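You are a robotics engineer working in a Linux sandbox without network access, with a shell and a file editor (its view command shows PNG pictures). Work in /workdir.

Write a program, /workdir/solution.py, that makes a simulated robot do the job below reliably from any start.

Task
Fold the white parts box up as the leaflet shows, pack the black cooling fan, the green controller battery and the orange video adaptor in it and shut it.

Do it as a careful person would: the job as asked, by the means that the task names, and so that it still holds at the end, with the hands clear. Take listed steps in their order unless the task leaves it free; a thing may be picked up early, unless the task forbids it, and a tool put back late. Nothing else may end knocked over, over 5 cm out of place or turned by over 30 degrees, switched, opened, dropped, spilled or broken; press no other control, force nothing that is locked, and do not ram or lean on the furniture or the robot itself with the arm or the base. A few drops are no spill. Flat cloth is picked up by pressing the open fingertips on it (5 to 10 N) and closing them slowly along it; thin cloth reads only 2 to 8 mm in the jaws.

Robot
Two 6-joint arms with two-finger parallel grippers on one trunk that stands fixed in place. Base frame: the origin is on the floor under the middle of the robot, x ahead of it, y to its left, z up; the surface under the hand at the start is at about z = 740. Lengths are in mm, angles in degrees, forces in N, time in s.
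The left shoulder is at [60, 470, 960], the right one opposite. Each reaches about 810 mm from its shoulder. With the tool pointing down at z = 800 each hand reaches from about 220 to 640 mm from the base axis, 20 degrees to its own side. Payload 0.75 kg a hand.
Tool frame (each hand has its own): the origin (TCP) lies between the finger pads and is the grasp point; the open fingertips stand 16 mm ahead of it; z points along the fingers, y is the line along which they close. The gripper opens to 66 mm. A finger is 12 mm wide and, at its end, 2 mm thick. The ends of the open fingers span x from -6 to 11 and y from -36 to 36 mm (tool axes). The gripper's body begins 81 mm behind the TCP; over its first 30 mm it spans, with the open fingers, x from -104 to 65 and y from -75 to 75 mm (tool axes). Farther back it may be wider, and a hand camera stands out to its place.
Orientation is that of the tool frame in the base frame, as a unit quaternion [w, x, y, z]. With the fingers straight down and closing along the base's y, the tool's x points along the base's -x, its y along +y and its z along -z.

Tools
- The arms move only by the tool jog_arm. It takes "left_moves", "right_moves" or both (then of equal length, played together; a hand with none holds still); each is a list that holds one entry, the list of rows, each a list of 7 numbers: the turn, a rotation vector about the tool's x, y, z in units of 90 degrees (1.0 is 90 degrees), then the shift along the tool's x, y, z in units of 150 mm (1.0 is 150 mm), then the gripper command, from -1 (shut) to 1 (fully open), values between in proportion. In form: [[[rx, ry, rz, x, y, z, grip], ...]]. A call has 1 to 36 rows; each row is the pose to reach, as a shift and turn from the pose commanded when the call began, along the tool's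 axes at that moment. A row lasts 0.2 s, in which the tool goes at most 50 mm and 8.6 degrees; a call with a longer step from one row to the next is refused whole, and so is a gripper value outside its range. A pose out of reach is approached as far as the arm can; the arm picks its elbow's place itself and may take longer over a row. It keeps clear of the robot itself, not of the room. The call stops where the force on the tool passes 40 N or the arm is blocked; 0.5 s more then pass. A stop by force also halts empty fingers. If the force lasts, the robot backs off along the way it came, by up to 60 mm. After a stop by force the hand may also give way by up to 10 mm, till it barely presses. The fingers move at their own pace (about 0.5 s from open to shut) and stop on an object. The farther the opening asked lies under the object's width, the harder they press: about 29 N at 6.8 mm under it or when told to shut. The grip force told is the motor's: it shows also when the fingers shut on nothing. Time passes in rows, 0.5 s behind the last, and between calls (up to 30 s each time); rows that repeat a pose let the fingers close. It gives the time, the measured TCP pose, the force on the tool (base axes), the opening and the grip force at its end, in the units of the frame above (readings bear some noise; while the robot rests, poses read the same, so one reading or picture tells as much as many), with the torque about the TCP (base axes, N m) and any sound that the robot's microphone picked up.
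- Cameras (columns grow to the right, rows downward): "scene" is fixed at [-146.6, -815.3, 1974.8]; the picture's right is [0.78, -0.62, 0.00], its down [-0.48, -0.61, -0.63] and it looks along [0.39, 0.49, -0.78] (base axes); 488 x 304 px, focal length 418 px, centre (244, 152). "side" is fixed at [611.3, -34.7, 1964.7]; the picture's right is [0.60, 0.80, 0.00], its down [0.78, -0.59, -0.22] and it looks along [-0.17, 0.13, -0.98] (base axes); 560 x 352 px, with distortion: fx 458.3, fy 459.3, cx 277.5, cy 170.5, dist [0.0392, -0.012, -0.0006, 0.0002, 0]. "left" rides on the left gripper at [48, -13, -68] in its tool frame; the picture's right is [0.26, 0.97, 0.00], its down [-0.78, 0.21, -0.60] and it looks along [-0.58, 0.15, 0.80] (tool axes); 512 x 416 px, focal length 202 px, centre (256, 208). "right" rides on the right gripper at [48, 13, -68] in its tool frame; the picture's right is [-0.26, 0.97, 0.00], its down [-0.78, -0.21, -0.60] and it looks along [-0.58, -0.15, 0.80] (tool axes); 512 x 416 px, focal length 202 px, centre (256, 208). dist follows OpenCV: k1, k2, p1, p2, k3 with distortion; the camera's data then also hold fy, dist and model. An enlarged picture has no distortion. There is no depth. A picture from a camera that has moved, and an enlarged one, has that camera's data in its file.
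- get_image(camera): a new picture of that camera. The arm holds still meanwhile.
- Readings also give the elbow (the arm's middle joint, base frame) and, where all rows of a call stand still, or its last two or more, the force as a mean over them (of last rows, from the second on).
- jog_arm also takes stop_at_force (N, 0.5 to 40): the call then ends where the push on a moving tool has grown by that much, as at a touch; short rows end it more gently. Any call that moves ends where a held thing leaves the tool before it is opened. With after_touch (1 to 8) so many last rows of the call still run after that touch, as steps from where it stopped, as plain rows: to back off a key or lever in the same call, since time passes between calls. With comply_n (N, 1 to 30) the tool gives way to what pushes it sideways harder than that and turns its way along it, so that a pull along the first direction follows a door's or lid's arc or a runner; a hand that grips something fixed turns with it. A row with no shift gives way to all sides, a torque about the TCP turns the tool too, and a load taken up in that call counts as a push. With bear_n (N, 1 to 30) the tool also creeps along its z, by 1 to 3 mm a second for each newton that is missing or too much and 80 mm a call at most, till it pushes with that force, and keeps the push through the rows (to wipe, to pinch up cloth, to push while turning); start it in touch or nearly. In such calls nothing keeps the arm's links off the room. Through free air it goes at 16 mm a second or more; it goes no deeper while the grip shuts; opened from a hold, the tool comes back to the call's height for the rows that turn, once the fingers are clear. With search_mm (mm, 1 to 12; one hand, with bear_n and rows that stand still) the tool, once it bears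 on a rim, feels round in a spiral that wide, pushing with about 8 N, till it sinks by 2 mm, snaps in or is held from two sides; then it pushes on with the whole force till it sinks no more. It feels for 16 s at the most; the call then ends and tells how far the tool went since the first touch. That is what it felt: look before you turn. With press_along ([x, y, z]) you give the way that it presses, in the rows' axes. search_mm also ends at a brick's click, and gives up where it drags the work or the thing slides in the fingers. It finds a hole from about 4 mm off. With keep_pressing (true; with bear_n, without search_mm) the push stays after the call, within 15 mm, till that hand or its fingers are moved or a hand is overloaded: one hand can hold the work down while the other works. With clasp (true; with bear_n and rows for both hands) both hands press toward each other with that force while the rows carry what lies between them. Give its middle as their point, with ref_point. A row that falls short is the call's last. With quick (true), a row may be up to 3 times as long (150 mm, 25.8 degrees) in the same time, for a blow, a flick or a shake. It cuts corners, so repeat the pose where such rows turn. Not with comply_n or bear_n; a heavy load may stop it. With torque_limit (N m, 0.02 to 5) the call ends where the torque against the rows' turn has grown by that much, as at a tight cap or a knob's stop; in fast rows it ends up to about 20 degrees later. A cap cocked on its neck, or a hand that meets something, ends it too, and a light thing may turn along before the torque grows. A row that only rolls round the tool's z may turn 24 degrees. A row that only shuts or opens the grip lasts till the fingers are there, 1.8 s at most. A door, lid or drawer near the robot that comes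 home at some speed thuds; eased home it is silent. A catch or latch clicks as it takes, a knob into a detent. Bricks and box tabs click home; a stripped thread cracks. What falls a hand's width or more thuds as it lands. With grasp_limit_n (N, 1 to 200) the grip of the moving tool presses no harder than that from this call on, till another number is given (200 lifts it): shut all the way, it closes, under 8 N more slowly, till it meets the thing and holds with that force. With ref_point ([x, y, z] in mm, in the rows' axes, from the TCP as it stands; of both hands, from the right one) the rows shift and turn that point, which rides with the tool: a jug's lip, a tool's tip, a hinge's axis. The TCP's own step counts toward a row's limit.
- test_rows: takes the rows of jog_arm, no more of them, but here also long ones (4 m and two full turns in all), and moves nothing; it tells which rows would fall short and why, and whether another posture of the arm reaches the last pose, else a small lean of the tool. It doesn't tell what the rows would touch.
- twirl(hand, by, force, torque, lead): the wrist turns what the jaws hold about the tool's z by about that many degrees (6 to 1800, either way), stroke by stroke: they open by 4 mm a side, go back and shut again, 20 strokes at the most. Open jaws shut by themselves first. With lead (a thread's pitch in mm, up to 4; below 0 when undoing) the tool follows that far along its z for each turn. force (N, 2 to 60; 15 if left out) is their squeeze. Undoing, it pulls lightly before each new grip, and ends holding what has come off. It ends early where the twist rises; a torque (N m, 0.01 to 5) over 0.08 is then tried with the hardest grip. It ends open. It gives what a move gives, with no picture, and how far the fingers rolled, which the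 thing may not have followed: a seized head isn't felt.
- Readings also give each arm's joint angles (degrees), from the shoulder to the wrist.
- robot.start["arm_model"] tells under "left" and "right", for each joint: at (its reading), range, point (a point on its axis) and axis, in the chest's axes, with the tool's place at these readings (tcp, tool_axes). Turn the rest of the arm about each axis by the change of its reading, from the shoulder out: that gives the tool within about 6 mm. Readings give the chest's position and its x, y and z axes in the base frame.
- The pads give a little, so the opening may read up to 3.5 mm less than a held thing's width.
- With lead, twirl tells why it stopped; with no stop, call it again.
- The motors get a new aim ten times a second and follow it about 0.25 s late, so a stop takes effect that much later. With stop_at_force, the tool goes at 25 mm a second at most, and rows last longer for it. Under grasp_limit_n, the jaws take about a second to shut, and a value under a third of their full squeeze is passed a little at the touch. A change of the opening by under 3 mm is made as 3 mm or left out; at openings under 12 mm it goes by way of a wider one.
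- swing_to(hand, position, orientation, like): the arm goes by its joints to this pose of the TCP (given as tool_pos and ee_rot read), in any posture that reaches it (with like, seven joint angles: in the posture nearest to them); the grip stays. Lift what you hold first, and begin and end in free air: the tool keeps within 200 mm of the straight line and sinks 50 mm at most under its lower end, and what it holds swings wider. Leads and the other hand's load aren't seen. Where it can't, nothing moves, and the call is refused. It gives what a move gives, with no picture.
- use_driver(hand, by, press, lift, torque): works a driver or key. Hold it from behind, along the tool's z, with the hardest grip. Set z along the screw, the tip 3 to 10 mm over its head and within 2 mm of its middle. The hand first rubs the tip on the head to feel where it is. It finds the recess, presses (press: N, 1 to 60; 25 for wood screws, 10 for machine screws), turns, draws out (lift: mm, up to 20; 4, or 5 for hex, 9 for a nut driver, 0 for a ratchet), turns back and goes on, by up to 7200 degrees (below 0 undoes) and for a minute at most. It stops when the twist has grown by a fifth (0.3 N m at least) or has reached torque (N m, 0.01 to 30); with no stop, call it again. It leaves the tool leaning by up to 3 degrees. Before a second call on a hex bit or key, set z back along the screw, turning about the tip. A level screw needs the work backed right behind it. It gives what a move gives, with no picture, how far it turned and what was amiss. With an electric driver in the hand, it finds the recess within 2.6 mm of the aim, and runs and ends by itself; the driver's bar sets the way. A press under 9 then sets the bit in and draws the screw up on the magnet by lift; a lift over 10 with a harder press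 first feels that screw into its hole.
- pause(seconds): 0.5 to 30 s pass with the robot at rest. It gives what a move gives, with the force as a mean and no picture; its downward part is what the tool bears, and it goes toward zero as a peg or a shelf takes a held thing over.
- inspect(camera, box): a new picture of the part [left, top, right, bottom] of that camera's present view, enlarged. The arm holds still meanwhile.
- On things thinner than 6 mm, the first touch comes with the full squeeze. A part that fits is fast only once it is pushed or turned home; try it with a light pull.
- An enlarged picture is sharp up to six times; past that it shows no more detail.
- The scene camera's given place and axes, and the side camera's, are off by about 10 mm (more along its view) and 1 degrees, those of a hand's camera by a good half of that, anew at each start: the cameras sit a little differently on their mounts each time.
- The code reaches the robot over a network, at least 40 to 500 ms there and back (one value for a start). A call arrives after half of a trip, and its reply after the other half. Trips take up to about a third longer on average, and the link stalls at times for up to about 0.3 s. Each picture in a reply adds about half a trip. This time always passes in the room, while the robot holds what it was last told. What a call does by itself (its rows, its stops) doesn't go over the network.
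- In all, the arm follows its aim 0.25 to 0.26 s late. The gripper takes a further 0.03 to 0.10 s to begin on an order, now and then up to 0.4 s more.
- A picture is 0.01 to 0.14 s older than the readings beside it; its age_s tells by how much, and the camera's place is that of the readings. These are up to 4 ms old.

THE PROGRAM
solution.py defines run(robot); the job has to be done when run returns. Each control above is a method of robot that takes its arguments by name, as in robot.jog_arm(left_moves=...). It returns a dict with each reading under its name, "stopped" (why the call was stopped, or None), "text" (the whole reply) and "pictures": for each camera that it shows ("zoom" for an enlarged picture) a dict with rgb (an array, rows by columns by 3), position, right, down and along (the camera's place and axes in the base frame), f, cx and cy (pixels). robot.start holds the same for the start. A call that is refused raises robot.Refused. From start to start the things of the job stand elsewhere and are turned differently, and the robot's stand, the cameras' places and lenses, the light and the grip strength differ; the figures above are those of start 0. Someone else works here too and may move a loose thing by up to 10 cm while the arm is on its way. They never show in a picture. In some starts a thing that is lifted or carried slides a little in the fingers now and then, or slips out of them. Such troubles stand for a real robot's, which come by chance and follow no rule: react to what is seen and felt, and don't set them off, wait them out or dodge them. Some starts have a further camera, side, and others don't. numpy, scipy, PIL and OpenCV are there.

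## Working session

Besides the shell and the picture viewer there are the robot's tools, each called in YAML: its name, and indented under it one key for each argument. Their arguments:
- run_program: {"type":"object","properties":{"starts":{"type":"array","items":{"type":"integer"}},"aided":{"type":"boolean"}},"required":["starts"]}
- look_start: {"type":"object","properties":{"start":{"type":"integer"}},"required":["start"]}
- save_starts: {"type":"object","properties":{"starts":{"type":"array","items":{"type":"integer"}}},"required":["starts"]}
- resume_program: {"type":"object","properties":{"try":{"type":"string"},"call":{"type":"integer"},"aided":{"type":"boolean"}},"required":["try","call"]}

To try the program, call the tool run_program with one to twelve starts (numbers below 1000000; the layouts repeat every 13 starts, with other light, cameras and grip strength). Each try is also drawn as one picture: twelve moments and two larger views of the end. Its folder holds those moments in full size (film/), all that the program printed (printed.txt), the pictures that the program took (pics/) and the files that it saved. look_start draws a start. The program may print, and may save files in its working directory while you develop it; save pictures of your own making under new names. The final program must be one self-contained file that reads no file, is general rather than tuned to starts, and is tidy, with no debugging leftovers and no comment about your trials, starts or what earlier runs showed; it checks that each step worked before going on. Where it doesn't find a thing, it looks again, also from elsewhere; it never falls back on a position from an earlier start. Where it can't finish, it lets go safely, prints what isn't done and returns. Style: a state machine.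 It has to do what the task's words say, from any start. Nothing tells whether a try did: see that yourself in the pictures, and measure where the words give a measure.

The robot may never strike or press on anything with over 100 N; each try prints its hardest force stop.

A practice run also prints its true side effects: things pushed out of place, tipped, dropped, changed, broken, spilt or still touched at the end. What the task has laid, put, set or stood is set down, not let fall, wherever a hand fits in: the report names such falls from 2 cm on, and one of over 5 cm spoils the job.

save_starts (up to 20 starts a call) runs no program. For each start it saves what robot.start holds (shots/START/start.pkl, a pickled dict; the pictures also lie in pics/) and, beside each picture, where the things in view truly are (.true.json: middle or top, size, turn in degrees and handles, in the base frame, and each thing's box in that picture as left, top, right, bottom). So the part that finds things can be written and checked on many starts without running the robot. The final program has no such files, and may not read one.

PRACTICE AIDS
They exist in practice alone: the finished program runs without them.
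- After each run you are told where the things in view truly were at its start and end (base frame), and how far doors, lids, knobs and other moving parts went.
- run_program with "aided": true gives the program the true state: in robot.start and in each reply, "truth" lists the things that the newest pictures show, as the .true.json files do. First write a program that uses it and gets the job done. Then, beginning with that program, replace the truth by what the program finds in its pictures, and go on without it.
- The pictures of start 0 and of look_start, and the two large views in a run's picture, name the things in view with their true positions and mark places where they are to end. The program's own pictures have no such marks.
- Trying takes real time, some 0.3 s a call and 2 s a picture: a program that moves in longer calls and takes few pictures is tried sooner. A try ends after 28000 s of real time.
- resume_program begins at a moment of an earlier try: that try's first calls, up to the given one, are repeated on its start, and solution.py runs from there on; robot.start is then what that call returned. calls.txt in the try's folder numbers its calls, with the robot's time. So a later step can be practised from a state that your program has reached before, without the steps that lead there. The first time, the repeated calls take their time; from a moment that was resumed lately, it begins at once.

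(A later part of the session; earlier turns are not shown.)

```bash
cd /workdir; cat src/f_stage.py src/g_fold.py src/h_ears.py
```

```text
# ---------------------------------------------------------------- bringing the box within reach

STRETCH = 550.0     # farther out than this, an arm is too straight to follow well


def feasible(rig, arm, places, poses):
    """For each place (x, y, yaw) of the box: whether the arm can go through these poses, given in the box's axes."""
    turns = Rotation.from_euler('z', places[:, 2:], degrees=True).as_matrix()
    middles = np.c_[places[:, :2], np.full(len(places), TABLE)]
    live, last = np.arange(len(places)), None
    for tip, axes in poses:
        if not len(live):
            break
        tips, R = middles[live] + turns[live] @ tip, turns[live] @ axes
        tools, spheres = tips - R @ TIP, hand_spheres(arm.side, 40)[10:]
        q = arm.true.estimate(tools, R, STRETCH)
        good = (arm.true.margin(q) > 5) & (q[:, 4] > 14) & (np.abs(q[:, 5]) < 162) & (tips[:, 1] < TABLE_END - 30)
        good &= rig.room_gap(arm, tools[:, None] + spheres[:, :3] @ R.transpose(0, 2, 1), spheres[:, 3]) > 6
        if last is not None:
            good &= np.abs(q - last).max(1) < 100
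        live, last = live[good], q[good]
    return np.isin(np.arange(len(places)), live)


def free_for_box(rig, places):
    """For each place of the box: whether it lies clear of the stand, the leaflet and the things on the table."""
    hull = cv2.convexHull(np.float32(rig.box.placed(0, 0, 0).spheres()[:, :2]))[:, 0]
    turns = Rotation.from_euler('z', places[:, 2:], degrees=True).as_matrix()[:, :2, :2]
    corners = places[:, None, :2] + hull @ turns.transpose(0, 2, 1)
    now = (rig.box.middle[:2] + hull @ rig.box.axes[:2, :2].T)[:, 0]
    good = (corners[..., 0].min(1) >= min(STAND_FRONT + 10, now.min() - 1)) & (places[:, 1] < TABLE_END - 80)
    good &= corners[..., 0].max(1) <= max(rig.far_limit - 10, now.max() + 1)
    normals = unit(np.roll(hull, -1, axis=0) - hull)[:, ::-1] * (1, -1)
    for item in rig.loose_items():
        spots = np.einsum('pi,pij->pj', item.middle[:2] - places[:, :2], turns)
        good &= (spots @ normals.T - (hull * normals).sum(1)).max(1) > 45
    return good


def grips(box):
    """The ways to take hold of the box to slide it: the hand's pose in the box's axes, and whether it pinches a wall."""
    flat, found = box.placed(0, 0, 0).frames(), []
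    for name, u in (('side+', 111), ('side-', -111)):
        if 65 < box.angle[name] < 115:
            R, t = flat[name]
            found += [(R @ (u, v, CARD / 2) + t - Z * TABLE, frame(-Z, X * hand), True) for v in (0, -35, 35) for hand in (1, -1)]
    return found or [(vec(0, v, CARD), frame(-Z, Y * hand), False) for v in (40, -40) for hand in (1, -1)]


def slide_box(rig, arm, grip, place):
    tip, axes, pinched = grip
    start, end = rig.box, rig.box.placed(*place)
    hover = start.at(*tip) + Z * (45 if pinched else 25)
    rig.reach(arm, hover, start.axes @ axes)
    path = Path(arm).to(grip=30 if pinched else OPEN).to(start.at(*tip), speed=80)
    rig.play(path.to(grip=0, rows=2).wait(0.4).by(Z * 2) if pinched else path.to(push=-14 * Z), grasp_limit_n=200)
    path = Path(arm).to(end.at(*tip) + Z * 2 * pinched, end.axes @ axes, speed=70, turn=15).wait(0.2)
    path.to(end.at(*tip), grip=30 if pinched else OPEN, push=np.zeros(3), rows=3).wait(0.4).by(Z * 50)
    rig.play(path)
    rig.box = end


def stage(rig, arm, ways, later=()):
    """Slides the box, if need be, to where the arm can do one of the ways (lists of poses), and as many of the later
    jobs as may be. Gives the index of that way."""
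    for _ in range(4):
        here = vec(*rig.box.middle[:2], rig.box.yaw)
        fits = [feasible(rig, arm, here[None], poses)[0] for poses in ways]
        if any(fits):
            return fits.index(True)
        holds = [grip for grip in grips(rig.box) if feasible(rig, arm, here[None], [grip[:2]])[0]]
        if not holds:
            raise Failed(f'the {arm.name} arm cannot reach the box')
        turns = np.arange(-40, 41, 8) if holds[0][2] else [0]
        steps = np.arange(-300, 301, 15)
        moves = np.stack(np.meshgrid(steps, steps, turns), -1).reshape(-1, 3)
        moves = moves[free_for_box(rig, here + moves)]
        slack = [(0, 0, 0), (12, 0, 2), (-12, 0, -2), (0, 12, -2), (0, -12, 2)]

        def roomy(job):
            return np.any([np.all([feasible(rig, arm, here + moves + s, poses) for s in slack], 0) for poses in job], 0)

        moves = moves[roomy(ways)]
        score = 150 * np.cumprod([roomy(job) for job in later], 0).sum(0) - np.linalg.norm(moves * (1, 1, 3), axis=1)
        for move in moves[np.argsort(-score)[:50]]:
            way = here + move * np.linspace(0, 1, 6)[:, None]
            usable = [grip for grip in holds if feasible(rig, arm, way, [grip[:2]]).all()]
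            if usable:
                slide_box(rig, arm, usable[0], here + move)
                rig.locate(arm)
                break
        else:
            raise Failed('there is no place for the box where it can be worked on')
    raise Failed('the box does not slide as it should')


# ---------------------------------------------------------------- folding at a crease that lies on the table

INNER, OUTER = -1, 1        # the finger toward the middle of the box, and the other one
FLARE = 0.08                # a finger's inner face leans outward by this slope
CRANK = 42.0                # the most that the hand leans over the box
DRAW = 0.25
STEEP = 32.0                # from this angle on, a flap's edge slides up a closing finger
STOP = 135.0                # no crease folds farther
LENGTHS = {'side+': 44.5, 'side-': 44.5, 'wing+': 37.1, 'wing-': 37.1, 'flap': 36.5,
           'front': 45.1, 'top': 6.7, 'inner': 42.6}


class Crease:
    """A crease that lies on the table, as a frame to work in: outward from it, and height. A positive tilt leans the
    hand over the box."""

    def __init__(self, box, name, hand=1, lean=0.0):
        _, crease, way, _ = PANELS[name]
        self.box, self.name, self.hand, self.lean = box, name, hand, lean
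        self.angle = max(0, box.angle[name] + box.angle['top'] * (name == 'inner'))
        self.room = 3.5 if name == 'inner' and self.angle < 50 else 27.0 if self.angle < 50 else 45.0
        self.out = box.axes @ (*way, 0)
        self.origin = box.at(*crease)

    def at(self, out, height):
        return self.origin + self.out * out + Z * height

    def axes(self, tilt):
        upright = frame(self.out * sin(tilt) - Z * cos(tilt), self.hand * (self.out * cos(tilt) + Z * sin(tilt)))
        return upright @ rot(Y, self.lean)

    def finger(self, which, opening):
        return TIP + Y * self.hand * which * opening / 2

    def pose(self, which, place, tilt, opening):
        """The hand's pose that has the tip of that finger at the place."""
        return place + self.axes(tilt) @ (TIP - self.finger(which, opening)), self.axes(tilt)

    def profile(self, angle):
        """The outer face of what hangs on the crease, folded by that angle: points (outward, height)."""
        riders = {name: self.box.angle[name] for name in ('top', 'inner') if self.name == 'front'}
        start, heading, points = vec(0, CARD / 2), 0.0, []
        for name, bend in {self.name: angle, **riders}.items():
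            heading += bend
            way, face = vec(cos(heading), sin(heading)), vec(sin(heading), -cos(heading)) * CARD / 2
            points += [start + face + way * length for length in np.linspace(0, LENGTHS[name], 90)]
            start = start + way * LENGTHS[name]
        return np.array(points)

    def seen_by_hand(self, angle, inside, tilt):
        """With the inner fingertip on the card so far inside the crease: for each point of the profile the opening
        at which the outer finger meets it, and how far up that finger."""
        points = self.profile(angle) - (-inside, CARD)
        up = points @ (-sin(tilt), cos(tilt))
        return points @ (cos(tilt), sin(tilt)) - FLARE * np.maximum(up, 0), up

    def opening(self, angle, inside, tilt):
        across, up = self.seen_by_hand(angle, inside, tilt)
        return across[up >= min(0, up.max() - 1)].max()

    def rolling(self, inside, tilt, most):
        """The angles, tilts and openings by which the flap goes up without sliding on the outer finger."""
        across, up = self.seen_by_hand(self.angle, inside, tilt)
        point, tilts = across.argmax(), np.arange(tilt, most + 0.1, 0.5)
        steps = []
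        for angle in np.arange(self.angle, 180, 2.0):
            seen = np.array([self.seen_by_hand(angle, inside, now) for now in tilts])[:, :, point]
            best = np.abs(seen[:, 1] - up[point]).argmin()
            steps.append((angle, tilts[best], seen[best, 0]))
            if best == len(tilts) - 1 or angle - tilts[best] > 70:
                break
        return np.array(steps)


def flap_poses(name, hand):
    """The poses that folding this flap takes, in the box's axes."""
    crease = Crease(Box(0, 0, 0), name, hand)
    steps = ((18, 60, 0, OPEN), (18, 0, -5, OPEN), (18, 0, CRANK / 2, OPEN), (18, 0, CRANK, 55), (27, 0, CRANK, 15))
    poses = [crease.pose(INNER, crease.at(-inside, height), tilt, opening) for inside, height, tilt, opening in steps]
    return [(tip - Z * TABLE, axes) for tip, axes in poses]


def heel(tilt):
    """How high a fingertip's inner edge stands when the finger leans on the card by that tilt."""
    return Z * 2.6 * (max(tilt, 0) / 45) ** 2.6


def come_down(rig, arm, crease, out, height, tilt, opening):
    """Brings the outer fingertip down to that place from above the flap."""
    above = crease.profile(crease.angle)[:, 1].max() + 14
    rig.play(Path(arm).to(*crease.pose(OUTER, crease.at(out, above), tilt, opening), grip=opening)
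             .to(*crease.pose(OUTER, crease.at(out, height), tilt, opening), speed=70))


def land_level(rig, arm, crease):
    """Sets the open fingers down, one on the card and one just over the table outside its edge, and levels them by
    touch. Gives the hand's tilt."""
    inner, outer, level = crease.finger(INNER, OPEN), crease.finger(OUTER, OPEN), -np.degrees(CARD / OPEN)
    profile = crease.profile(crease.angle)
    out = profile[:, 0].max() + 4
    come_down(rig, arm, crease, out, 6, level - 2, OPEN)
    if crease.name == 'front':
        out = (profile[:, 0] - FLARE * profile[:, 1]).max()
        rig.go(arm, *crease.pose(OUTER, crease.at(out - 1, 6), level - 2, OPEN), rows=2)
    rig.play(Path(arm).by(-6 * Z, speed=25).to(push=-14 * Z).wait(0.2))
    table = arm.at(outer)[2] - TABLE
    rig.play(Path(arm).to(*crease.pose(OUTER, crease.at(out, table + 2.3), level + 2, OPEN), rows=3).wait(0.2))
    card = arm.at(inner)[2] - TABLE
    tilt = np.degrees((table + 0.2 - card) / OPEN)
    for _ in range(3):
        rig.play(Path(arm).to(*crease.pose(INNER, crease.at(out - OPEN, card), tilt, OPEN), rows=2))
        gap = arm.at(outer)[2] - arm.at(inner)[2] + card - table
        if abs(gap - 0.15) < 0.2:
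            break
        tilt -= np.degrees((gap - 0.15) / OPEN)
    rig.note('level', table, card - CARD, 'gap', gap)
    if crease.name == 'inner':
        opening = LENGTHS['inner'] + crease.room
        tilt *= OPEN / opening
        rig.play(Path(arm).to(grip=OPEN - 8).to(*crease.pose(INNER, crease.at(-crease.room, card), tilt, opening), grip=opening,
                                                 push=-9 * Z, rows=6).wait(0.4))
        rig.log('drawn', arm); rig.slip(arm, crease)
    return tilt


def land(rig, arm, crease):
    """Sets the hand down astride the raised flap, its inner finger on the card. The outer finger nudges the flap
    first, which lines the box up with the hand. Gives how far inside the crease the inner finger stands."""
    profile = crease.profile(crease.angle)
    edge = (profile[:, 0] - FLARE * profile[:, 1]).max() + 0.3
    opening = min(OPEN, edge + crease.room)
    come_down(rig, arm, crease, profile[:, 0].max() + 7, CARD + 3, 0, min(OPEN, opening + 20))
    rig.play(Path(arm).to(*crease.pose(OUTER, crease.at(edge - 4, CARD + 3), 0, opening), grip=opening, rows=4))
    crease.origin += crease.out * ((arm.at(crease.finger(OUTER, opening)) - crease.origin) @ crease.out - edge)
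    rig.log('nudged', arm); rig.slip(arm, crease)
    rig.play(Path(arm).to(*crease.pose(OUTER, crease.at(edge, CARD), 0, opening), rows=2).to(push=-14 * Z))
    rig.play(Path(arm).by(Z * np.clip((arm.at() - arm.goal())[2], -2, 2)))
    return opening - edge


def bearing(crease, tilt):
    """The push on the pinning finger. A leaning finger slips, so the hand then draws the box inward too, and the
    table's friction holds it against the other finger."""
    return -(18 + tilt / 8) * (Z + crease.out * np.clip(tilt / 50, 0, 0.1 if crease.name == 'inner' else DRAW))


def let_go(rig, arm, crease):
    """Lets the flap spring back against the opening hand, and lifts the hand off."""
    first, tilt = arm.opening, np.degrees(np.arcsin(arm.axes[:, 2] @ crease.out))
    pin = arm.at(crease.finger(INNER, first)) - heel(tilt)
    path = Path(arm).to(grip=first).to(*crease.pose(INNER, pin + heel(tilt), tilt, first), push=-8 * Z)
    for share in np.linspace(0, 1, 7)[1:]:
        now, opening = tilt + (min(tilt, 15) - tilt) * share, first + (OPEN - first) * min(1, 1.3 * share)
        path.to(*crease.pose(INNER, pin + heel(now), now, opening), grip=opening)
    rig.play(path.by(Z * 75, push=np.zeros(3)), grasp_limit_n=200)
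    rig.log('released', arm)


def scoop(rig, arm, crease, squeeze, seconds):
    """Lifts a flap that lies low: one finger pins the card, and the other takes the flap's edge up by friction as
    the hand leans over."""
    tilt = 0.0
    if crease.angle < 9:
        tilt = land_level(rig, arm, crease)
    else:
        land(rig, arm, crease)
    pinning = crease.finger(INNER, arm.grip)
    rig.play(Path(arm).to(push=bearing(crease, 0)).to(grip=0), grasp_limit_n=squeeze)
    rig.log('closed', arm)
    if crease.name == 'front':
        crease.box.angle['inner'] = max(crease.box.angle['inner'], 88 - crease.box.angle['top'])
    inside = arm.opening + 1 - crease.opening(crease.angle, 0, -3)
    if inside > 0:
        pin = arm.at(crease.finger(INNER, arm.opening))
        pin[2], path = arm.goal(pinning)[2], Path(arm)
        steps = crease.rolling(inside, tilt, CRANK)
        for now in np.linspace(tilt, steps[-1, 1], int((steps[-1, 1] - tilt) / 4) + 2)[1:]:
            opening = np.interp(now, steps[:, 1], steps[:, 2])
            path.to(*crease.pose(INNER, pin + heel(now), now, opening), push=bearing(crease, now))
        rig.play(path.wait(seconds))
        rig.note('planned', steps[-1], 'inside', inside); rig.slip(arm, crease)
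        rig.log('cranked', arm)
    let_go(rig, arm, crease)


def fold_over(rig, arm, crease, goal, most, seconds):
    """Folds a flap that stands well off the table on to the goal: one finger pins the card, and the other closes on
    the flap while the hand leans over, to that tilt at most."""
    inside = land(rig, arm, crease)
    pin, path = arm.goal(crease.finger(INNER, arm.grip)), Path(arm).to(push=bearing(crease, 0))
    for angle in np.linspace(crease.angle, goal, int((goal - crease.angle) / 5) + 4):
        tilt = np.interp(angle, (max(crease.angle, goal - 55), goal), (0, most))
        opening = crease.opening(angle, inside, tilt)
        path.to(*crease.pose(INNER, pin + heel(tilt), tilt, opening), grip=opening - 1.5, push=bearing(crease, tilt))
    with contextlib.suppress(Stopped):
        rig.play(path.wait(0.6))
    rig.note('planned', goal, 'inside', inside, 'w', opening)
    rig.log('folded', arm); rig.slip(arm, crease)
    rig.pause(seconds)
    let_go(rig, arm, crease)


# ---------------------------------------------------------------- the ears

def finger_corners(side, heights):
    """The corners of one finger's cross-sections, from its tip, in the tool's axes."""
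    return np.array([(x, side * y, -s) for s in heights
                     for x in (-5.2 - 0.324 * s, 5 + 0.213 * s) for y in (FLARE * s, 2 + 0.414 * s)])


def ear_steps(box, name, hand, goal):
    """The hand's poses and openings that sweep an ear in with one finger while the other pins the card. The hand
    leans at first, so that the fingertip pushes, low and far from the crease."""
    side, (u, v), box = PANELS[name][0], np.sign(PANELS[name][1]), box.placed(*box.middle[:2], box.yaw)
    pin, leaning, steps = box.at(30 * u, 101 * v, CARD), box.angle[side], []
    corners = finger_corners(hand, (0, 18, 36))
    for angle in np.linspace(box.angle[name], goal, int((goal - box.angle[name]) / 7) + 2):
        box.angle[name], box.angle[side] = angle, np.interp(angle, (0, 40), (leaning, 88))
        R, t = box.frames()[name]
        outward, lean = unit(R[:, 2] * (-1, -1, 0)), np.interp(angle, (30, 110), (20, 0))
        along = 73.2 + np.interp(angle, (0, 60, 135), (38, 30, 33))
        face = tip = (R @ (92 * u, along * v, 0) + t) * (1, 1, 0) + Z * (pin[2] + 3)
        for _ in range(3):
            across = unit(tip - pin)
            axes = rot(across, -lean * u * v) @ frame(across * across[2] - Z, across * hand)
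            sunk = ((face + corners @ axes.T - t) @ R[:, 2]).max()
            tip = face + outward * sunk / -(outward @ R[:, 2])
        opening = min(np.linalg.norm(tip - pin), OPEN)
        steps.append((pin + across * opening / 2 + Z * 5 * sin(lean), axes, opening))
    return steps


def ear_poses(box, name, hand):
    """The poses that folding this ear takes, in the box's axes."""
    steps = ear_steps(box.placed(0, 0, 0), name, hand, 140)
    return [(tip + Z * (lift - TABLE), axes) for tip, axes, _ in (steps[0], steps[-1]) for lift in (60, 0)]


def tuck_ear(rig, arm, name, hand, goal, seconds):
    (tip, axes, opening), *steps = ear_steps(rig.box, name, hand, goal)
    aside = tip + axes[:, 1] * hand * 8
    path = Path(arm).to(aside + Z * 55, axes, grip=OPEN).to(aside + Z * 8, speed=70).to(tip + Z * 5, grip=opening + 2, rows=2)
    path.to(tip, speed=25).to(push=-17 * Z)
    for tip, axes, opening in steps:
        path.to(tip, axes, grip=opening)
    rig.play(path.wait(0.4))
    rig.log('swept', arm)
    rig.pause(seconds)
    rig.log('held', arm)
    path = Path(arm)
    for tip, axes, opening in reversed(steps[len(steps) * 2 // 5:-1]):
        path.to(tip, axes, grip=opening)
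    rig.play(path.by(Z * 60, push=np.zeros(3)))
    rig.log('released', arm)
```

```bash
cd /workdir; cat src/i_front.py src/j_lid.py src/k_pack.py src/x_dev.py; for f in f11 f12 f13 f14 f15 f16; do echo "#### $f"; cat dev/$f.py; done
```

```text
# ---------------------------------------------------------------- rolling the inner wall in

def on_inner(angles, along):
    """The point (outward, height) on the inner wall so far from its crease, for these angles of the front wall, its
    top and the inner wall."""
    headings = np.cumsum(angles)
    ways = np.c_[cos(headings), sin(headings)]
    return (0, CARD / 2) + vec(LENGTHS['front'], LENGTHS['top'], along) @ ways + ways[2, ::-1] * (1, -1) * CARD / 2


def roll_steps(box, hand, lean, aside=0.0):
    """The steps that roll the inner wall in. The outer finger pushes the front wall upright and holds it; the inner
    one takes the inner wall down behind the ears."""
    crease, steps = Crease(box, 'front', hand), []
    crease.origin = crease.origin + box.axes @ X * aside
    front, *rest = (box.angle[name] for name in ('front', 'top', 'inner'))

    def add(point, tilt, opening, inward=0.0, down=0.0):
        crease.lean = lean * np.interp(tilt, (-CRANK, 0), (0.4, 1))
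        steps.append((*crease.pose(OUTER, crease.at(*point), tilt, opening), opening, -inward * crease.out - down * Z))

    def wall(angle):
        return vec(cos(angle), sin(angle)) * 38 + vec(sin(angle), 1 - cos(angle)) * CARD / 2

    for off in ((18, 45), (18, 0)):
        add(wall(front) + off, -CRANK, OPEN)
    for share in np.linspace(0, 1, 4):
        add(wall(front + (93 - front) * share), -CRANK, OPEN, 7 * share, 2 * share)
    add(wall(93), -CRANK, 42, 7, 2)
    for share in np.linspace(0, 1, 11):
        angles = vec(90, *(rest + (vec(76, 104) - rest) * share))
        point, heading = on_inner(angles, 28), angles.sum()
        off = CARD / 2 + np.interp(heading, (175, 190, 205, 220), (0, 2, 2, 0))
        across = point - (off, 24)
        tilt = np.clip(np.degrees(np.arctan2(across[1], -across[0])), -2, CRANK)
        opening = -across[0] / cos(tilt)
        add((off, point[1] - opening * sin(tilt)), -tilt, opening - 1, np.interp(heading, (165, 185, 205, 230), (6, 0, 0, 5)), 7)
    return steps


def press(rig, arm, force, seconds, **options):
    """Lets the robot itself creep down till it presses with that force; gives the sounds heard."""
    down = (-Z @ arm.command[1]).tolist()
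    reply = rig.call('jog_arm', **{arm.name + '_moves': [[[0] * 6 + [arm.grip / 33 - 1]] * int(5 * seconds)]},
                     bear_n=force, press_along=down, **options)
    rig.log('pressed', arm)
    rig.restate(arm)
    arm.stay()


def bear(rig, arm, force):
    """Presses down till the motors read about that force."""
    rig.go(arm, push=-force * Z)
    for _ in range(3):
        if abs(force - arm.force[2]) < 3:
            break
        arm.trim = arm.trim - arm.give(arm.goal_q)[:, 2] * np.clip(0.7 * (force - arm.force[2]), -8, 8)
        rig.go(arm)


def hold_down(rig, arm, tip, axes):
    rig.reach(arm, tip + Z * 70, axes)
    rig.play(Path(arm).to(tip + Z * 6, grip=0, speed=80).to(tip, speed=25))
    bear(rig, arm, 18)


def let_up(rig, arm):
    rig.play(Path(arm).to(push=np.zeros(3)).by(Z * 70))


def follow(rig, arm, steps, **options):
    """Comes down by the first two steps, and goes through the others."""
    (above, axes, opening, _), (beside, *_), *steps = steps
    rig.reach(arm, above, axes)
    rig.play(Path(arm).to(grip=opening).to(beside, speed=80))
    path = Path(arm)
    for tip, axes, opening, push in steps:
        path.to(tip, axes, grip=opening, push=push, rows=2 + int(abs(opening - path.grip) / 4))
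    rig.play(path, **options)


def open_and_lift(rig, arm, crease):
    """Lets go of the rolled wall so that it can spring open freely if it has not caught."""
    wall = arm.at(crease.finger(OUTER, arm.opening))
    path = Path(arm).to(grip=arm.opening, push=np.zeros(3))
    path.to(*crease.pose(OUTER, wall + crease.out * 2, -8, OPEN), grip=OPEN, rows=8).wait(0.4)
    rig.play(path.by(Z * 22 + crease.out * 6).by(Z * 55 + crease.out * 14), grasp_limit_n=200)


# ---------------------------------------------------------------- the lid

def leaning(box, lean, hand):
    """The axes of a hand that closes across the box and leans toward the lid's side by that angle."""
    return box.axes @ frame(-Y * sin(lean) - Z * cos(lean), X * hand)


def on_lid(box, back, lid, u, along, inward):
    """The point so far along the lid from its crease and so far to its inner side, for these angles."""
    return box.at(u, 76.6 + 45.1 * cos(back) + along * cos(back + lid) - inward * sin(back + lid),
                  CARD / 2 + 45.1 * sin(back) + along * sin(back + lid) + inward * cos(back + lid))


def lift_steps(box, side, hand):
    """The steps that lift the lid off the table by one of its wings, and let it come to rest."""
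    def step(angle, opening, inward=14):
        axes = leaning(box, np.interp(angle, (0, 70), (10, -15)), hand)
        return on_lid(box, angle, 0, 82 * side, 75 + angle / 70, inward), axes, opening, np.zeros(3)

    angles = [*np.linspace(0, 70, 8), 58, 46, 38]
    return [step(0, 30, 75), step(0, 30), *(step(angle, 0) for angle in angles), step(38, 30), step(38, 30, 80)]


def push_steps(box, hand, last):
    """The steps in which the shut fingers push the lid from behind, till it has turned that far from the table."""
    def step(angle, inward=-6.0):
        back = np.interp(angle, (0, 60, 100), (0, 60, 91))
        along, lean = np.interp(angle, (50, 110), (105, 65)), np.interp(angle, (50, 120), (50, 35))
        return on_lid(box, back, angle - back, 0, along, inward), leaning(box, lean, hand), 50, np.zeros(3)

    first = box.angle['back'] + box.angle['lid']
    tip, *rest = step(first)
    behind = (on_lid(box, box.angle['back'], box.angle['lid'], 0, 143, 0) + box.axes @ Y * 22) * (1, 1, 0) + Z * (tip[2] - 12)
    arc = np.linspace(first, last, int((last - first) / 8) + 2)
    return [(behind + Z * 90, *rest), (behind, *rest), *(step(angle, np.interp(angle, (90, 170), (-6, -2))) for angle in arc)]


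# ---------------------------------------------------------------- the things to pack

HEIGHT = 16.0
THINGS = {  # name: length, width, place in the box (u, v), the most that the hand may lean there
    'fan': (50, 50, (0, -28), 20),
    'battery': (54, 34, (-36, 33), 30),
    'adaptor': (61, 32, (36, 33), 30),
}


class Item:
    """A thing to pack, with its length along the yaw."""

    def __init__(self, name, x, y, yaw, floor=0.0):
        self.name, self.middle, self.yaw = name, vec(x, y, TABLE + floor), yaw
        self.length, self.width, self.slot, self.most_lean = THINGS[name]

    def turns(self):
        """The yaws under which it looks the same."""
        return self.yaw + np.arange(0, 360, 90 if self.length == self.width else 180)


def holding(middle, yaw, lean, hand):
    """The pose of a hand that holds a thing across its width and leans back along its length."""
    along = rot(Z, yaw) @ X
    axes = frame(along * sin(lean) - Z * cos(lean), np.cross(Z, along) * hand)
    return middle + Z * (3 + 4 * sin(abs(lean))) + along * 4 * sin(lean), axes


def take(rig, arm, item, tip, axes):
    """Grips the thing and lifts it just off the table."""
    opening = min(OPEN, item.width + 20)
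    rig.play(Path(arm).to(tip + Z * 30, axes, grip=opening).to(tip, speed=50).wait(0.2))
    rig.play(Path(arm).to(grip=0).wait(0.6).by(Z * 12, speed=50), grasp_limit_n=20)
    rig.log('taken', arm)
    if abs(arm.opening - item.width + 1.5) > 4:
        raise Failed(f'the {item.name} is not in the hand')


def set_down(rig, arm, item, tip, axes):
    """Lowers the thing till it stands, and takes the hand away."""
    rig.play(Path(arm).to(tip + Z * 6, axes, speed=70).to(tip - Z, speed=25).wait(0.2))
    rig.log('down', arm)
    rig.play(Path(arm).to(grip=item.width + 9).wait(0.6).by(Z * 70, speed=90))

import pickle, time, os
np.set_printoptions(precision=1, suppress=True, linewidth=250)
TRUE={'side+':'right side','side-':'left side','front ear+':'right front ear','front ear-':'left front ear','back ear+':'right back ear','back ear-':'left back ear','front':'front wall','top':'wall top','inner':'inner wall','back':'back wall','lid':'lid','wing+':'right lid wing','wing-':'left lid wing','flap':'lid flap'}
_call=Rig.call
def _dev_call(rig, tool, **k):
    r=_call(rig, tool, **k)
    if not hasattr(rig,'truth'): rig.truth={}; rig.fresh=set(); rig.calls=0
    rig.calls+=1; rig.reply={k:r.get(k) for k in('left_torque','right_torque')}; rig.t=r.get('time_s',getattr(rig,'t',0)); rig.fresh=set()
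    for t in r.get('truth',[]):
        n=t['name'].replace('white parts box ',''); rig.truth[n]=t; rig.fresh.add(n)
    for l in r['text'].split('\n'):
        if 'sound' in l or 'heard' in l or 'click' in l or 'thud' in l or 'short' in l or 'stopped in' in l: _write('   !! '+l[:120]+f" F{rig.left.force} {rig.right.force}")
    return r
Rig.call=_dev_call
def _write(m): open('log.txt','a').write(m+'\n')
def _note(rig,*a): _write(f"{getattr(rig,'t',0):.0f}s "+' '.join(f'{x:.1f}' if isinstance(x,float) else str(x) for x in a))
Rig.note=_note
def _log(rig,tag,arm=None):
    b=rig.truth.get('white parts box',{}); ang={k:round(rig.truth[v]['now']) for k,v in TRUE.items() if v in rig.fresh and abs(rig.truth[v]['now'])>1.5}
    last=getattr(rig,'shown',{}); ch={k:v for k,v in ang.items() if abs(last.get(k,0)-v)>1}; rig.shown={**last,**ch}
    m=f"#{rig.calls} {tag}: {[int(v) for v in b.get('centre',[0,0,0])]} {b.get('yaw',0):.0f}"+(f" t{b['tilt']}" if b.get('tilt') else '')+' '+' '.join(f'{k}={v}' for k,v in ch.items())
    if arm: m+=f" | {arm.name[0]} e{arm.at()-arm.goal()} F{np.round(arm.force).astype(int)} w{arm.opening} g{arm.squeeze}"
    if arm and np.any(rig.other(arm).push): o=rig.other(arm); m+=f" || e{o.at()-o.goal()} F{np.round(o.force).astype(int)}"
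    rig.note(m)
Rig.log=_log
def save_state(rig,name):
    rig.robot,robot=None,rig.robot; pickle.dump(_plain(rig),open(name+'.pkl','wb')); rig.robot=robot; rig.note('saved',name,'after call',rig.calls)
def _plain(o):
    if isinstance(o,(Rig,Arm,Chain,Box)) or type(o).__name__ in ('Item',): return ('obj',type(o).__name__,{k:_plain(v) for k,v in o.__dict__.items() if k not in('arms','scene','play')})
    return o
def _rich(o):
    if isinstance(o,tuple) and len(o)==3 and isinstance(o[0],str) and o[0]=='obj':
        n=object.__new__(globals()[o[1]]); n.__dict__.update({k:_rich(v) for k,v in o[2].items()}); return n
    return o
def load_state(robot,path):
    rig=_rich(pickle.load(open(path,'rb'))); rig.robot=robot; rig.arms=rig.left,rig.right; return rig
def true_box(rig):
    t=rig.truth['white parts box']; v=vec(*t['centre'][:2],t['yaw'])
    if not hasattr(rig,'shift'): rig.shift=vec(*rig.box.middle[:2],rig.box.yaw)-v; rig.shift[2]=wrap(rig.shift[2])
    b=rig.box.placed(*(v+rig.shift))
    for k,n in TRUE.items():
        if n in rig.truth: b.angle[k]=rig.truth[n]['now']
    return b
def record(rig,arm):
    v=rig.view(arm); n=len([f for f in os.listdir('.') if f.startswith('view')])
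    b=true_box(rig); pickle.dump(dict(rgb=v.rgb,f=v.focal,cx=v.centre[0]+.5,cy=v.centre[1]+.5,position=v.place,right=v.axes[:,0],down=v.axes[:,1],along=v.axes[:,2],box=(*b.middle[:2],b.yaw),angle=b.angle),open(f'view{n:02d}.pkl','wb'))
    return v
def _locate(rig,arm,*a,**k):
    record(rig,arm); rig.picture('scene'); rig.box=true_box(rig)
if not hasattr(Rig,'locate'): Rig.locate=_locate
if not hasattr(Rig,'loose_items'): Rig.loose_items=lambda rig:[]
def guarded(f):
    def run(robot):
        try: f(robot)
        except Failed as e: print('FAILED',e)
    return run
def zoom(rig,arm,point,r=28):
    v=View(rig.robot.start['pictures'].get(arm.name) or rig.picture(arm.name),*arm.mount) if False else None
    s=(point-arm.mount[0])@arm.mount[1]; c=s[:2]/s[2]*202+(256,208)
    rig.call('inspect',camera=arm.name,box=[int(c[0]-r),int(c[1]-r),int(c[0]+r),int(c[1]+r)])
class _Thing:
    def __init__(s,t): s.middle=vec(*t['centre']); s.yaw=t['yaw']
def _items(rig): return [_Thing(t) for n,t in rig.truth.items() if n in('black cooling fan','green controller battery','orange video adaptor')]
if not hasattr(Rig,'items_seen'): Rig.loose_items=_items
def cached_rig(robot):
    rig=Rig(robot); key='_'.join(f'{v:.0f}' for v in robot.start['left_tool_pos']+robot.start['right_tool_pos']); f=f'/workdir/cal/{key}.pkl'
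    rig.picture('scene')
    if os.path.exists(f):
        d=pickle.load(open(f,'rb')); rig.box=Box(*d['box']); rig.shift=d['shift']
        for arm in rig.arms: arm.error,arm.mount=d[arm.name]; arm.true=arm.chain.corrected(arm.error)
        for arm in reversed(rig.arms): rig.park(arm)
    else:
        calibrate(rig); rig.picture('scene'); true_box(rig)
        pickle.dump(dict(box=(*rig.box.middle[:2],rig.box.yaw),shift=rig.shift,**{a.name:(a.error,a.mount) for a in rig.arms}),open(f,'wb'))
    rig.note('shift',rig.shift); rig.picture('scene'); rig.box=true_box(rig); return rig
def stepwise(rig,n=3,shots=None):
    def slow(p,**k):
        rows=p.rows
        for i in range(0,len(rows),n):
            p.rows=rows[i:i+n]; Rig.play(rig,p,**k); rig.log('   step',p.arm)
            if shots and shots(): rig.picture(p.arm.name)
    rig.play=slow
def normal(rig): rig.__dict__.pop('play',None)
def fold_flap(rig,L,name,later,target,goal,most=42,hold=8):
    for attempt in range(8):
        hand=(1,-1)[stage(rig,L,[flap_poses(name,h) for h in(1,-1)],[[flap_poses(n,h) for h in(1,-1)] for n in later])]
        c=Crease(rig.box,name,hand); rig.reach(L,c.at(10,95),c.axes(0)); rig.locate(L); c=Crease(rig.box,name,hand)
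        rig.log(f'--- {name} {hand} at {c.angle:.0f}')
        if c.angle>target: return
        if c.angle<9: scoop(rig,L,c,11,1)
        elif c.angle<STEEP: scoop(rig,L,c,8,4)
        elif c.angle<50 and goal>110: fold_over(rig,L,c,105,24,1)
        else: fold_over(rig,L,c,goal,most,hold); target-=2
        rig.picture('scene'); rig.box=true_box(rig); save_state(rig,f'{name}{attempt}')
def do_ears(rig,L,goals):
    names=['back ear+','front ear+','front ear-','back ear-']
    for i,name in enumerate(names):
        hand=(1,-1)[stage(rig,L,[ear_poses(rig.box,name,h) for h in(1,-1)],[[ear_poses(rig.box,n,h) for h in(1,-1)] for n in names[i+1:]])]
        tip,axes,w=ear_steps(rig.box,name,hand,140)[0]; rig.reach(L,tip+Z*80,axes); rig.locate(L); rig.log(f'--- {name} {hand}')
        tuck_ear(rig,L,name,hand,goals[i],5); rig.locate(L)
def _slip(rig,arm,c):
    n=Crease(true_box(rig),c.name,c.hand); a=arm.at(c.finger(INNER,arm.opening)); rig.note('      A inside',-(a-n.origin)@n.out,'z',a[2]-TABLE,'tilt',np.degrees(np.arcsin(arm.axes[:,2]@n.out)))
Rig.slip=_slip
def move_to(rig,L,x,y,yaw=None,pick=None):
    here=vec(*rig.box.middle[:2],rig.box.yaw); end=vec(x,y,rig.box.yaw if yaw is None else yaw)
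    way=here+(end-here)*np.linspace(0,1,6)[:,None]
    g=[g for g in grips(rig.box) if feasible(rig,L,way[1:],[g[:2]]).all() and (pick is None or g[0][0]*pick>0)][0]
    slide_box(rig,L,g,end); rig.locate(L); rig.log('slid')
def show(rig,tag): rig.picture('scene'); rig.shown={}; rig.log(tag)
def here(rig): return vec(*rig.box.middle[:2],rig.box.yaw)[None]
def pick_way(rig,arm,f,leans=(0,12,-12,24,-24)):
    flat=rig.box.placed(0,0,0)
    ok=[(h,l) for l in leans for h in(1,-1) if feasible(rig,arm,here(rig),[(s[0]-Z*TABLE,s[1]) for s in f(flat,h,l)]).all()]
    rig.note(f.__name__,arm.name,ok)
    if not ok: raise Failed('no way')
    return ok[0]
def sync(rig):
    for a in rig.arms: a.stay(); rig.restate(a)
#### f11
@guarded
def run(robot):
    rig=load_state(robot,'/workdir/runs/071_start1/pinched.pkl'); L,R=rig.arms; c=Crease(rig.box,'front',-1,-30)
    def st(tag): rig.note(tag,[rig.truth[n]['now'] for n in('front wall','wall top','inner wall')],R.opening,R.squeeze,R.force,'tilt',np.degrees(np.arcsin(R.axes[:,2]@c.out)))
    rig.play(Path(R).to(None,c.axes(-5),rows=3).wait(0.2),grasp_limit_n=12); st('back')
    rig.play(Path(R).to(push=-12*Z).wait(0.4),grasp_limit_n=200); st('grip')
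    for t in(-2,1,4,7):
        rig.play(Path(R).to(None,c.axes(t),rows=2)); st('t')
    rig.pause(1); st('held')
    open_and_lift(rig,R,c); st('open')
    if rig.truth['wall top']['now']<65: return
    tip=rig.box.at(0,-73.2,50); rig.play(Path(R).to(tip+Z*15,c.axes(0),grip=0).wait(0.4).to(tip+Z,speed=25))
    for f in (8,14,20,26): press(rig,R,f,1.6); st(f)
    let_up(rig,R)
    rig.log('L',L); let_up(rig,L); rig.log('L',L); rig.locate(R); show(rig,'end'); save_state(rig,'rolled')
#### f12
@guarded
def run(robot):
    rig=load_state(robot,'/workdir/runs/072_start1/rolled.pkl'); L,R=rig.arms; rig.park(R); rig.locate(L)
    fold_flap(rig,L,'wing+',['wing-','flap'],78,139,42,3)
    fold_flap(rig,L,'wing-',['flap'],78,139,42,3)
    fold_flap(rig,L,'flap',[],78,139,42,3); show(rig,'end'); save_state(rig,'wings')
#### f13
@guarded
def run(robot):
    rig=load_state(robot,'/workdir/runs/075_start1/creased.pkl'); L,R=rig.arms; rig.locate(L); show(rig,'start')
    steps=lift_steps(rig.box,-1,1); rig.reach(L,*steps[0][:2]); rig.locate(L)
    hold_down(rig,R,rig.box.at(0,-15,CARD),leaning(rig.box,-25,-1)); rig.log('held',R); rig.locate(L); steps=lift_steps(rig.box,-1,1)
    stepwise(rig,6); follow(rig,L,steps,grasp_limit_n=8); normal(rig); rig.locate(L); show(rig,'lifted'); save_state(rig,'lifted')
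    if rig.box.angle['back']<15: return
    steps=push_steps(rig.box,1,102)
    stepwise(rig,6); follow(rig,L,steps,grasp_limit_n=200); rig.pause(2); show(rig,'up')
    p=Path(L)
    for s in steps[-2:2:-1]: p.to(*s[:2])
    rig.play(p.to(*steps[1][:2]).to(*steps[0][:2])); normal(rig); let_up(rig,R); rig.locate(R); show(rig,'raised'); save_state(rig,'raised')
#### f14
@guarded
def run(robot):
    rig=load_state(robot,'/workdir/runs/081_start1/low.pkl'); L,R=rig.arms; rig.locate(R); show(rig,'start'); b=rig.box
    rig.go(L,*push_steps(b,-1,159)[-1][:2],rows=3)
    rig.play(Path(R).to(b.at(0,-105,35),speed=60).to(b.at(0,-105,58),leaning(b,-13,1))); rig.locate(R); rig.log('at flap',R)
    for v in(-85,-77,-71):
        rig.go(R,b.at(0,v,58),speed=20); rig.log(f'v {v}',R); rig.insist(R); rig.locate(R); rig.log(f'insist',R)
    rig.go(L,*push_steps(b,-1,164)[-1][:2],rows=3); rig.log('164',L)
    rig.play(Path(R).to(b.at(0,-71,48),speed=20).to(push=-8*Z)); rig.locate(R); rig.log('pinned',R)
    for T in (168,172,176,180,184):
        rig.go(L,*push_steps(b,-1,T)[-1][:2],rows=3); rig.pause(0.5); rig.locate(R); rig.log(f'{T}',L)
        if T==176: R.trim=R.trim*0; rig.play(Path(R).to(push=np.zeros(3)).by(b.axes@vec(0,-6,3)).by(b.axes@Y*-40))
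    rig.play(Path(L).to(push=-8*Z).wait(1)); show(rig,'pressed'); save_state(rig,'pressed'); rig.pause(5)
    rig.play(Path(L).to(push=np.zeros(3)).by(Z*80,speed=40)); rig.locate(R); show(rig,'free'); rig.pause(20); rig.locate(R); show(rig,'later')
#### f15
NAMES={'fan':'black cooling fan','battery':'green controller battery','adaptor':'orange video adaptor'}
def true_item(rig,name):
    t=rig.truth[NAMES[name]]; return Item(name,*(vec(*t['centre'][:2])+rig.shift[:2]),t['yaw'])
def can(rig,arm,pose,stretch=550):
    return feasible(rig,arm,np.zeros((1,3)),[(pose[0]-Z*TABLE,pose[1]),(pose[0]+Z*(60-TABLE),pose[1])])[0]
@guarded
def run(robot):
    global STRETCH
    STRETCH=572; Rig.far_limit=700
    rig=load_state(robot,'/workdir/runs/076_start1/raised.pkl'); L,R=rig.arms; rig.park(L); rig.locate(R); show(rig,'start')
    for name in('battery','adaptor','fan'):
        rig.picture('scene'); it=true_item(rig,name); b=rig.box
        opts=[]
        for lean in range(0,it.most_lean+1,10):
            for hand in(1,-1):
                put=holding(b.at(*it.slot,CARD),b.yaw+90,lean,hand)
                for yaw in it.turns():
                    get=holding(it.middle,yaw,lean,hand)
                    if can(rig,R,put) and can(rig,R,get): opts.append((lean+np.abs(R.posture(*put)-R.posture(*get)).max()/20,lean,hand,get,put))
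        if not opts: rig.note('no way',name); continue
        _,lean,hand,get,put=min(opts,key=lambda o:o[0]); rig.note(name,lean,hand)
        rig.reach(R,get[0]+Z*80,get[1]); record(rig,R); take(rig,R,it,*get)
        rig.play(Path(R).by(Z*55).swing(R.posture(put[0]+Z*62,put[1]))); record(rig,R)
        set_down(rig,R,it,*put); rig.locate(R); rig.note(b.local(true_item(rig,name).middle),rig.truth[NAMES[name]])
    show(rig,'packed'); save_state(rig,'packed')
#### f16
NAMES={'fan':'black cooling fan','battery':'green controller battery','adaptor':'orange video adaptor'}
def true_item(rig,name):
    t=rig.truth[NAMES[name]]; return Item(name,*(vec(*t['centre'][:2])+rig.shift[:2]),t['yaw'])
def can(rig,arm,pose,stretch=550):
    return feasible(rig,arm,np.zeros((1,3)),[(pose[0]-Z*TABLE,pose[1]),(pose[0]+Z*(60-TABLE),pose[1])])[0]
@guarded
def run(robot):
    global STRETCH
    rig=load_state(robot,'/workdir/runs/073_start1/flap1.pkl'); L,R=rig.arms; rig.locate(L); show(rig,'start')
    names=['back ear+','back ear-']
    for i,name in enumerate(names):
        hand=(1,-1)[stage(rig,L,[ear_poses(rig.box,name,h) for h in(1,-1)],[[ear_poses(rig.box,n,h) for h in(1,-1)] for n in names[i+1:]])]
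        tip,axes,w=ear_steps(rig.box,name,hand,140)[0]; rig.reach(L,tip+Z*80,axes); rig.locate(L)
        tuck_ear(rig,L,name,hand,144,1); rig.locate(L)
    fold_flap(rig,L,'wing-',[],83,146,42,1)
    move_to(rig,L,390,40,0)
    steps=lift_steps(rig.box,-1,1); rig.reach(L,*steps[0][:2]); rig.locate(L)
    hold_down(rig,R,rig.box.at(0,-15,CARD),leaning(rig.box,-25,-1)); rig.log('held',R); rig.locate(L); steps=lift_steps(rig.box,-1,1)
    follow(rig,L,steps,grasp_limit_n=8); rig.locate(L); show(rig,'lifted')
    steps=push_steps(rig.box,-1,102)
    follow(rig,L,steps,grasp_limit_n=200); rig.pause(1); show(rig,'up')
    p=Path(L)
    for s in steps[-2:2:-1]: p.to(*s[:2])
    rig.play(p.to(*steps[1][:2]).to(*steps[0][:2])); let_up(rig,R); rig.locate(R); show(rig,'raised'); save_state(rig,'raised')
    STRETCH=572; Rig.far_limit=700; rig.park(L)
    for name in('battery','adaptor','fan'):
        rig.picture('scene'); it=true_item(rig,name); b=rig.box
        opts=[]
        for lean in range(0,it.most_lean+1,10):
            for hand in(1,-1):
                put=holding(b.at(*it.slot,CARD),b.yaw+90,lean,hand)
                for yaw in it.turns():
                    get=holding(it.middle,yaw,lean,hand)
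                    if can(rig,R,put) and can(rig,R,get): opts.append((lean+np.abs(R.posture(*put)-R.posture(*get)).max()/20,lean,hand,get,put))
        if not opts: rig.note('no way',name); continue
        _,lean,hand,get,put=min(opts,key=lambda o:o[0]); rig.note(name,lean,hand)
        rig.reach(R,get[0]+Z*80,get[1]); record(rig,R); take(rig,R,it,*get)
        rig.play(Path(R).by(Z*55).swing(R.posture(put[0]+Z*62,put[1]))); record(rig,R)
        set_down(rig,R,it,*put); rig.locate(R); rig.note(b.local(true_item(rig,name).middle),rig.truth[NAMES[name]])
    show(rig,'packed'); save_state(rig,'packed')
```

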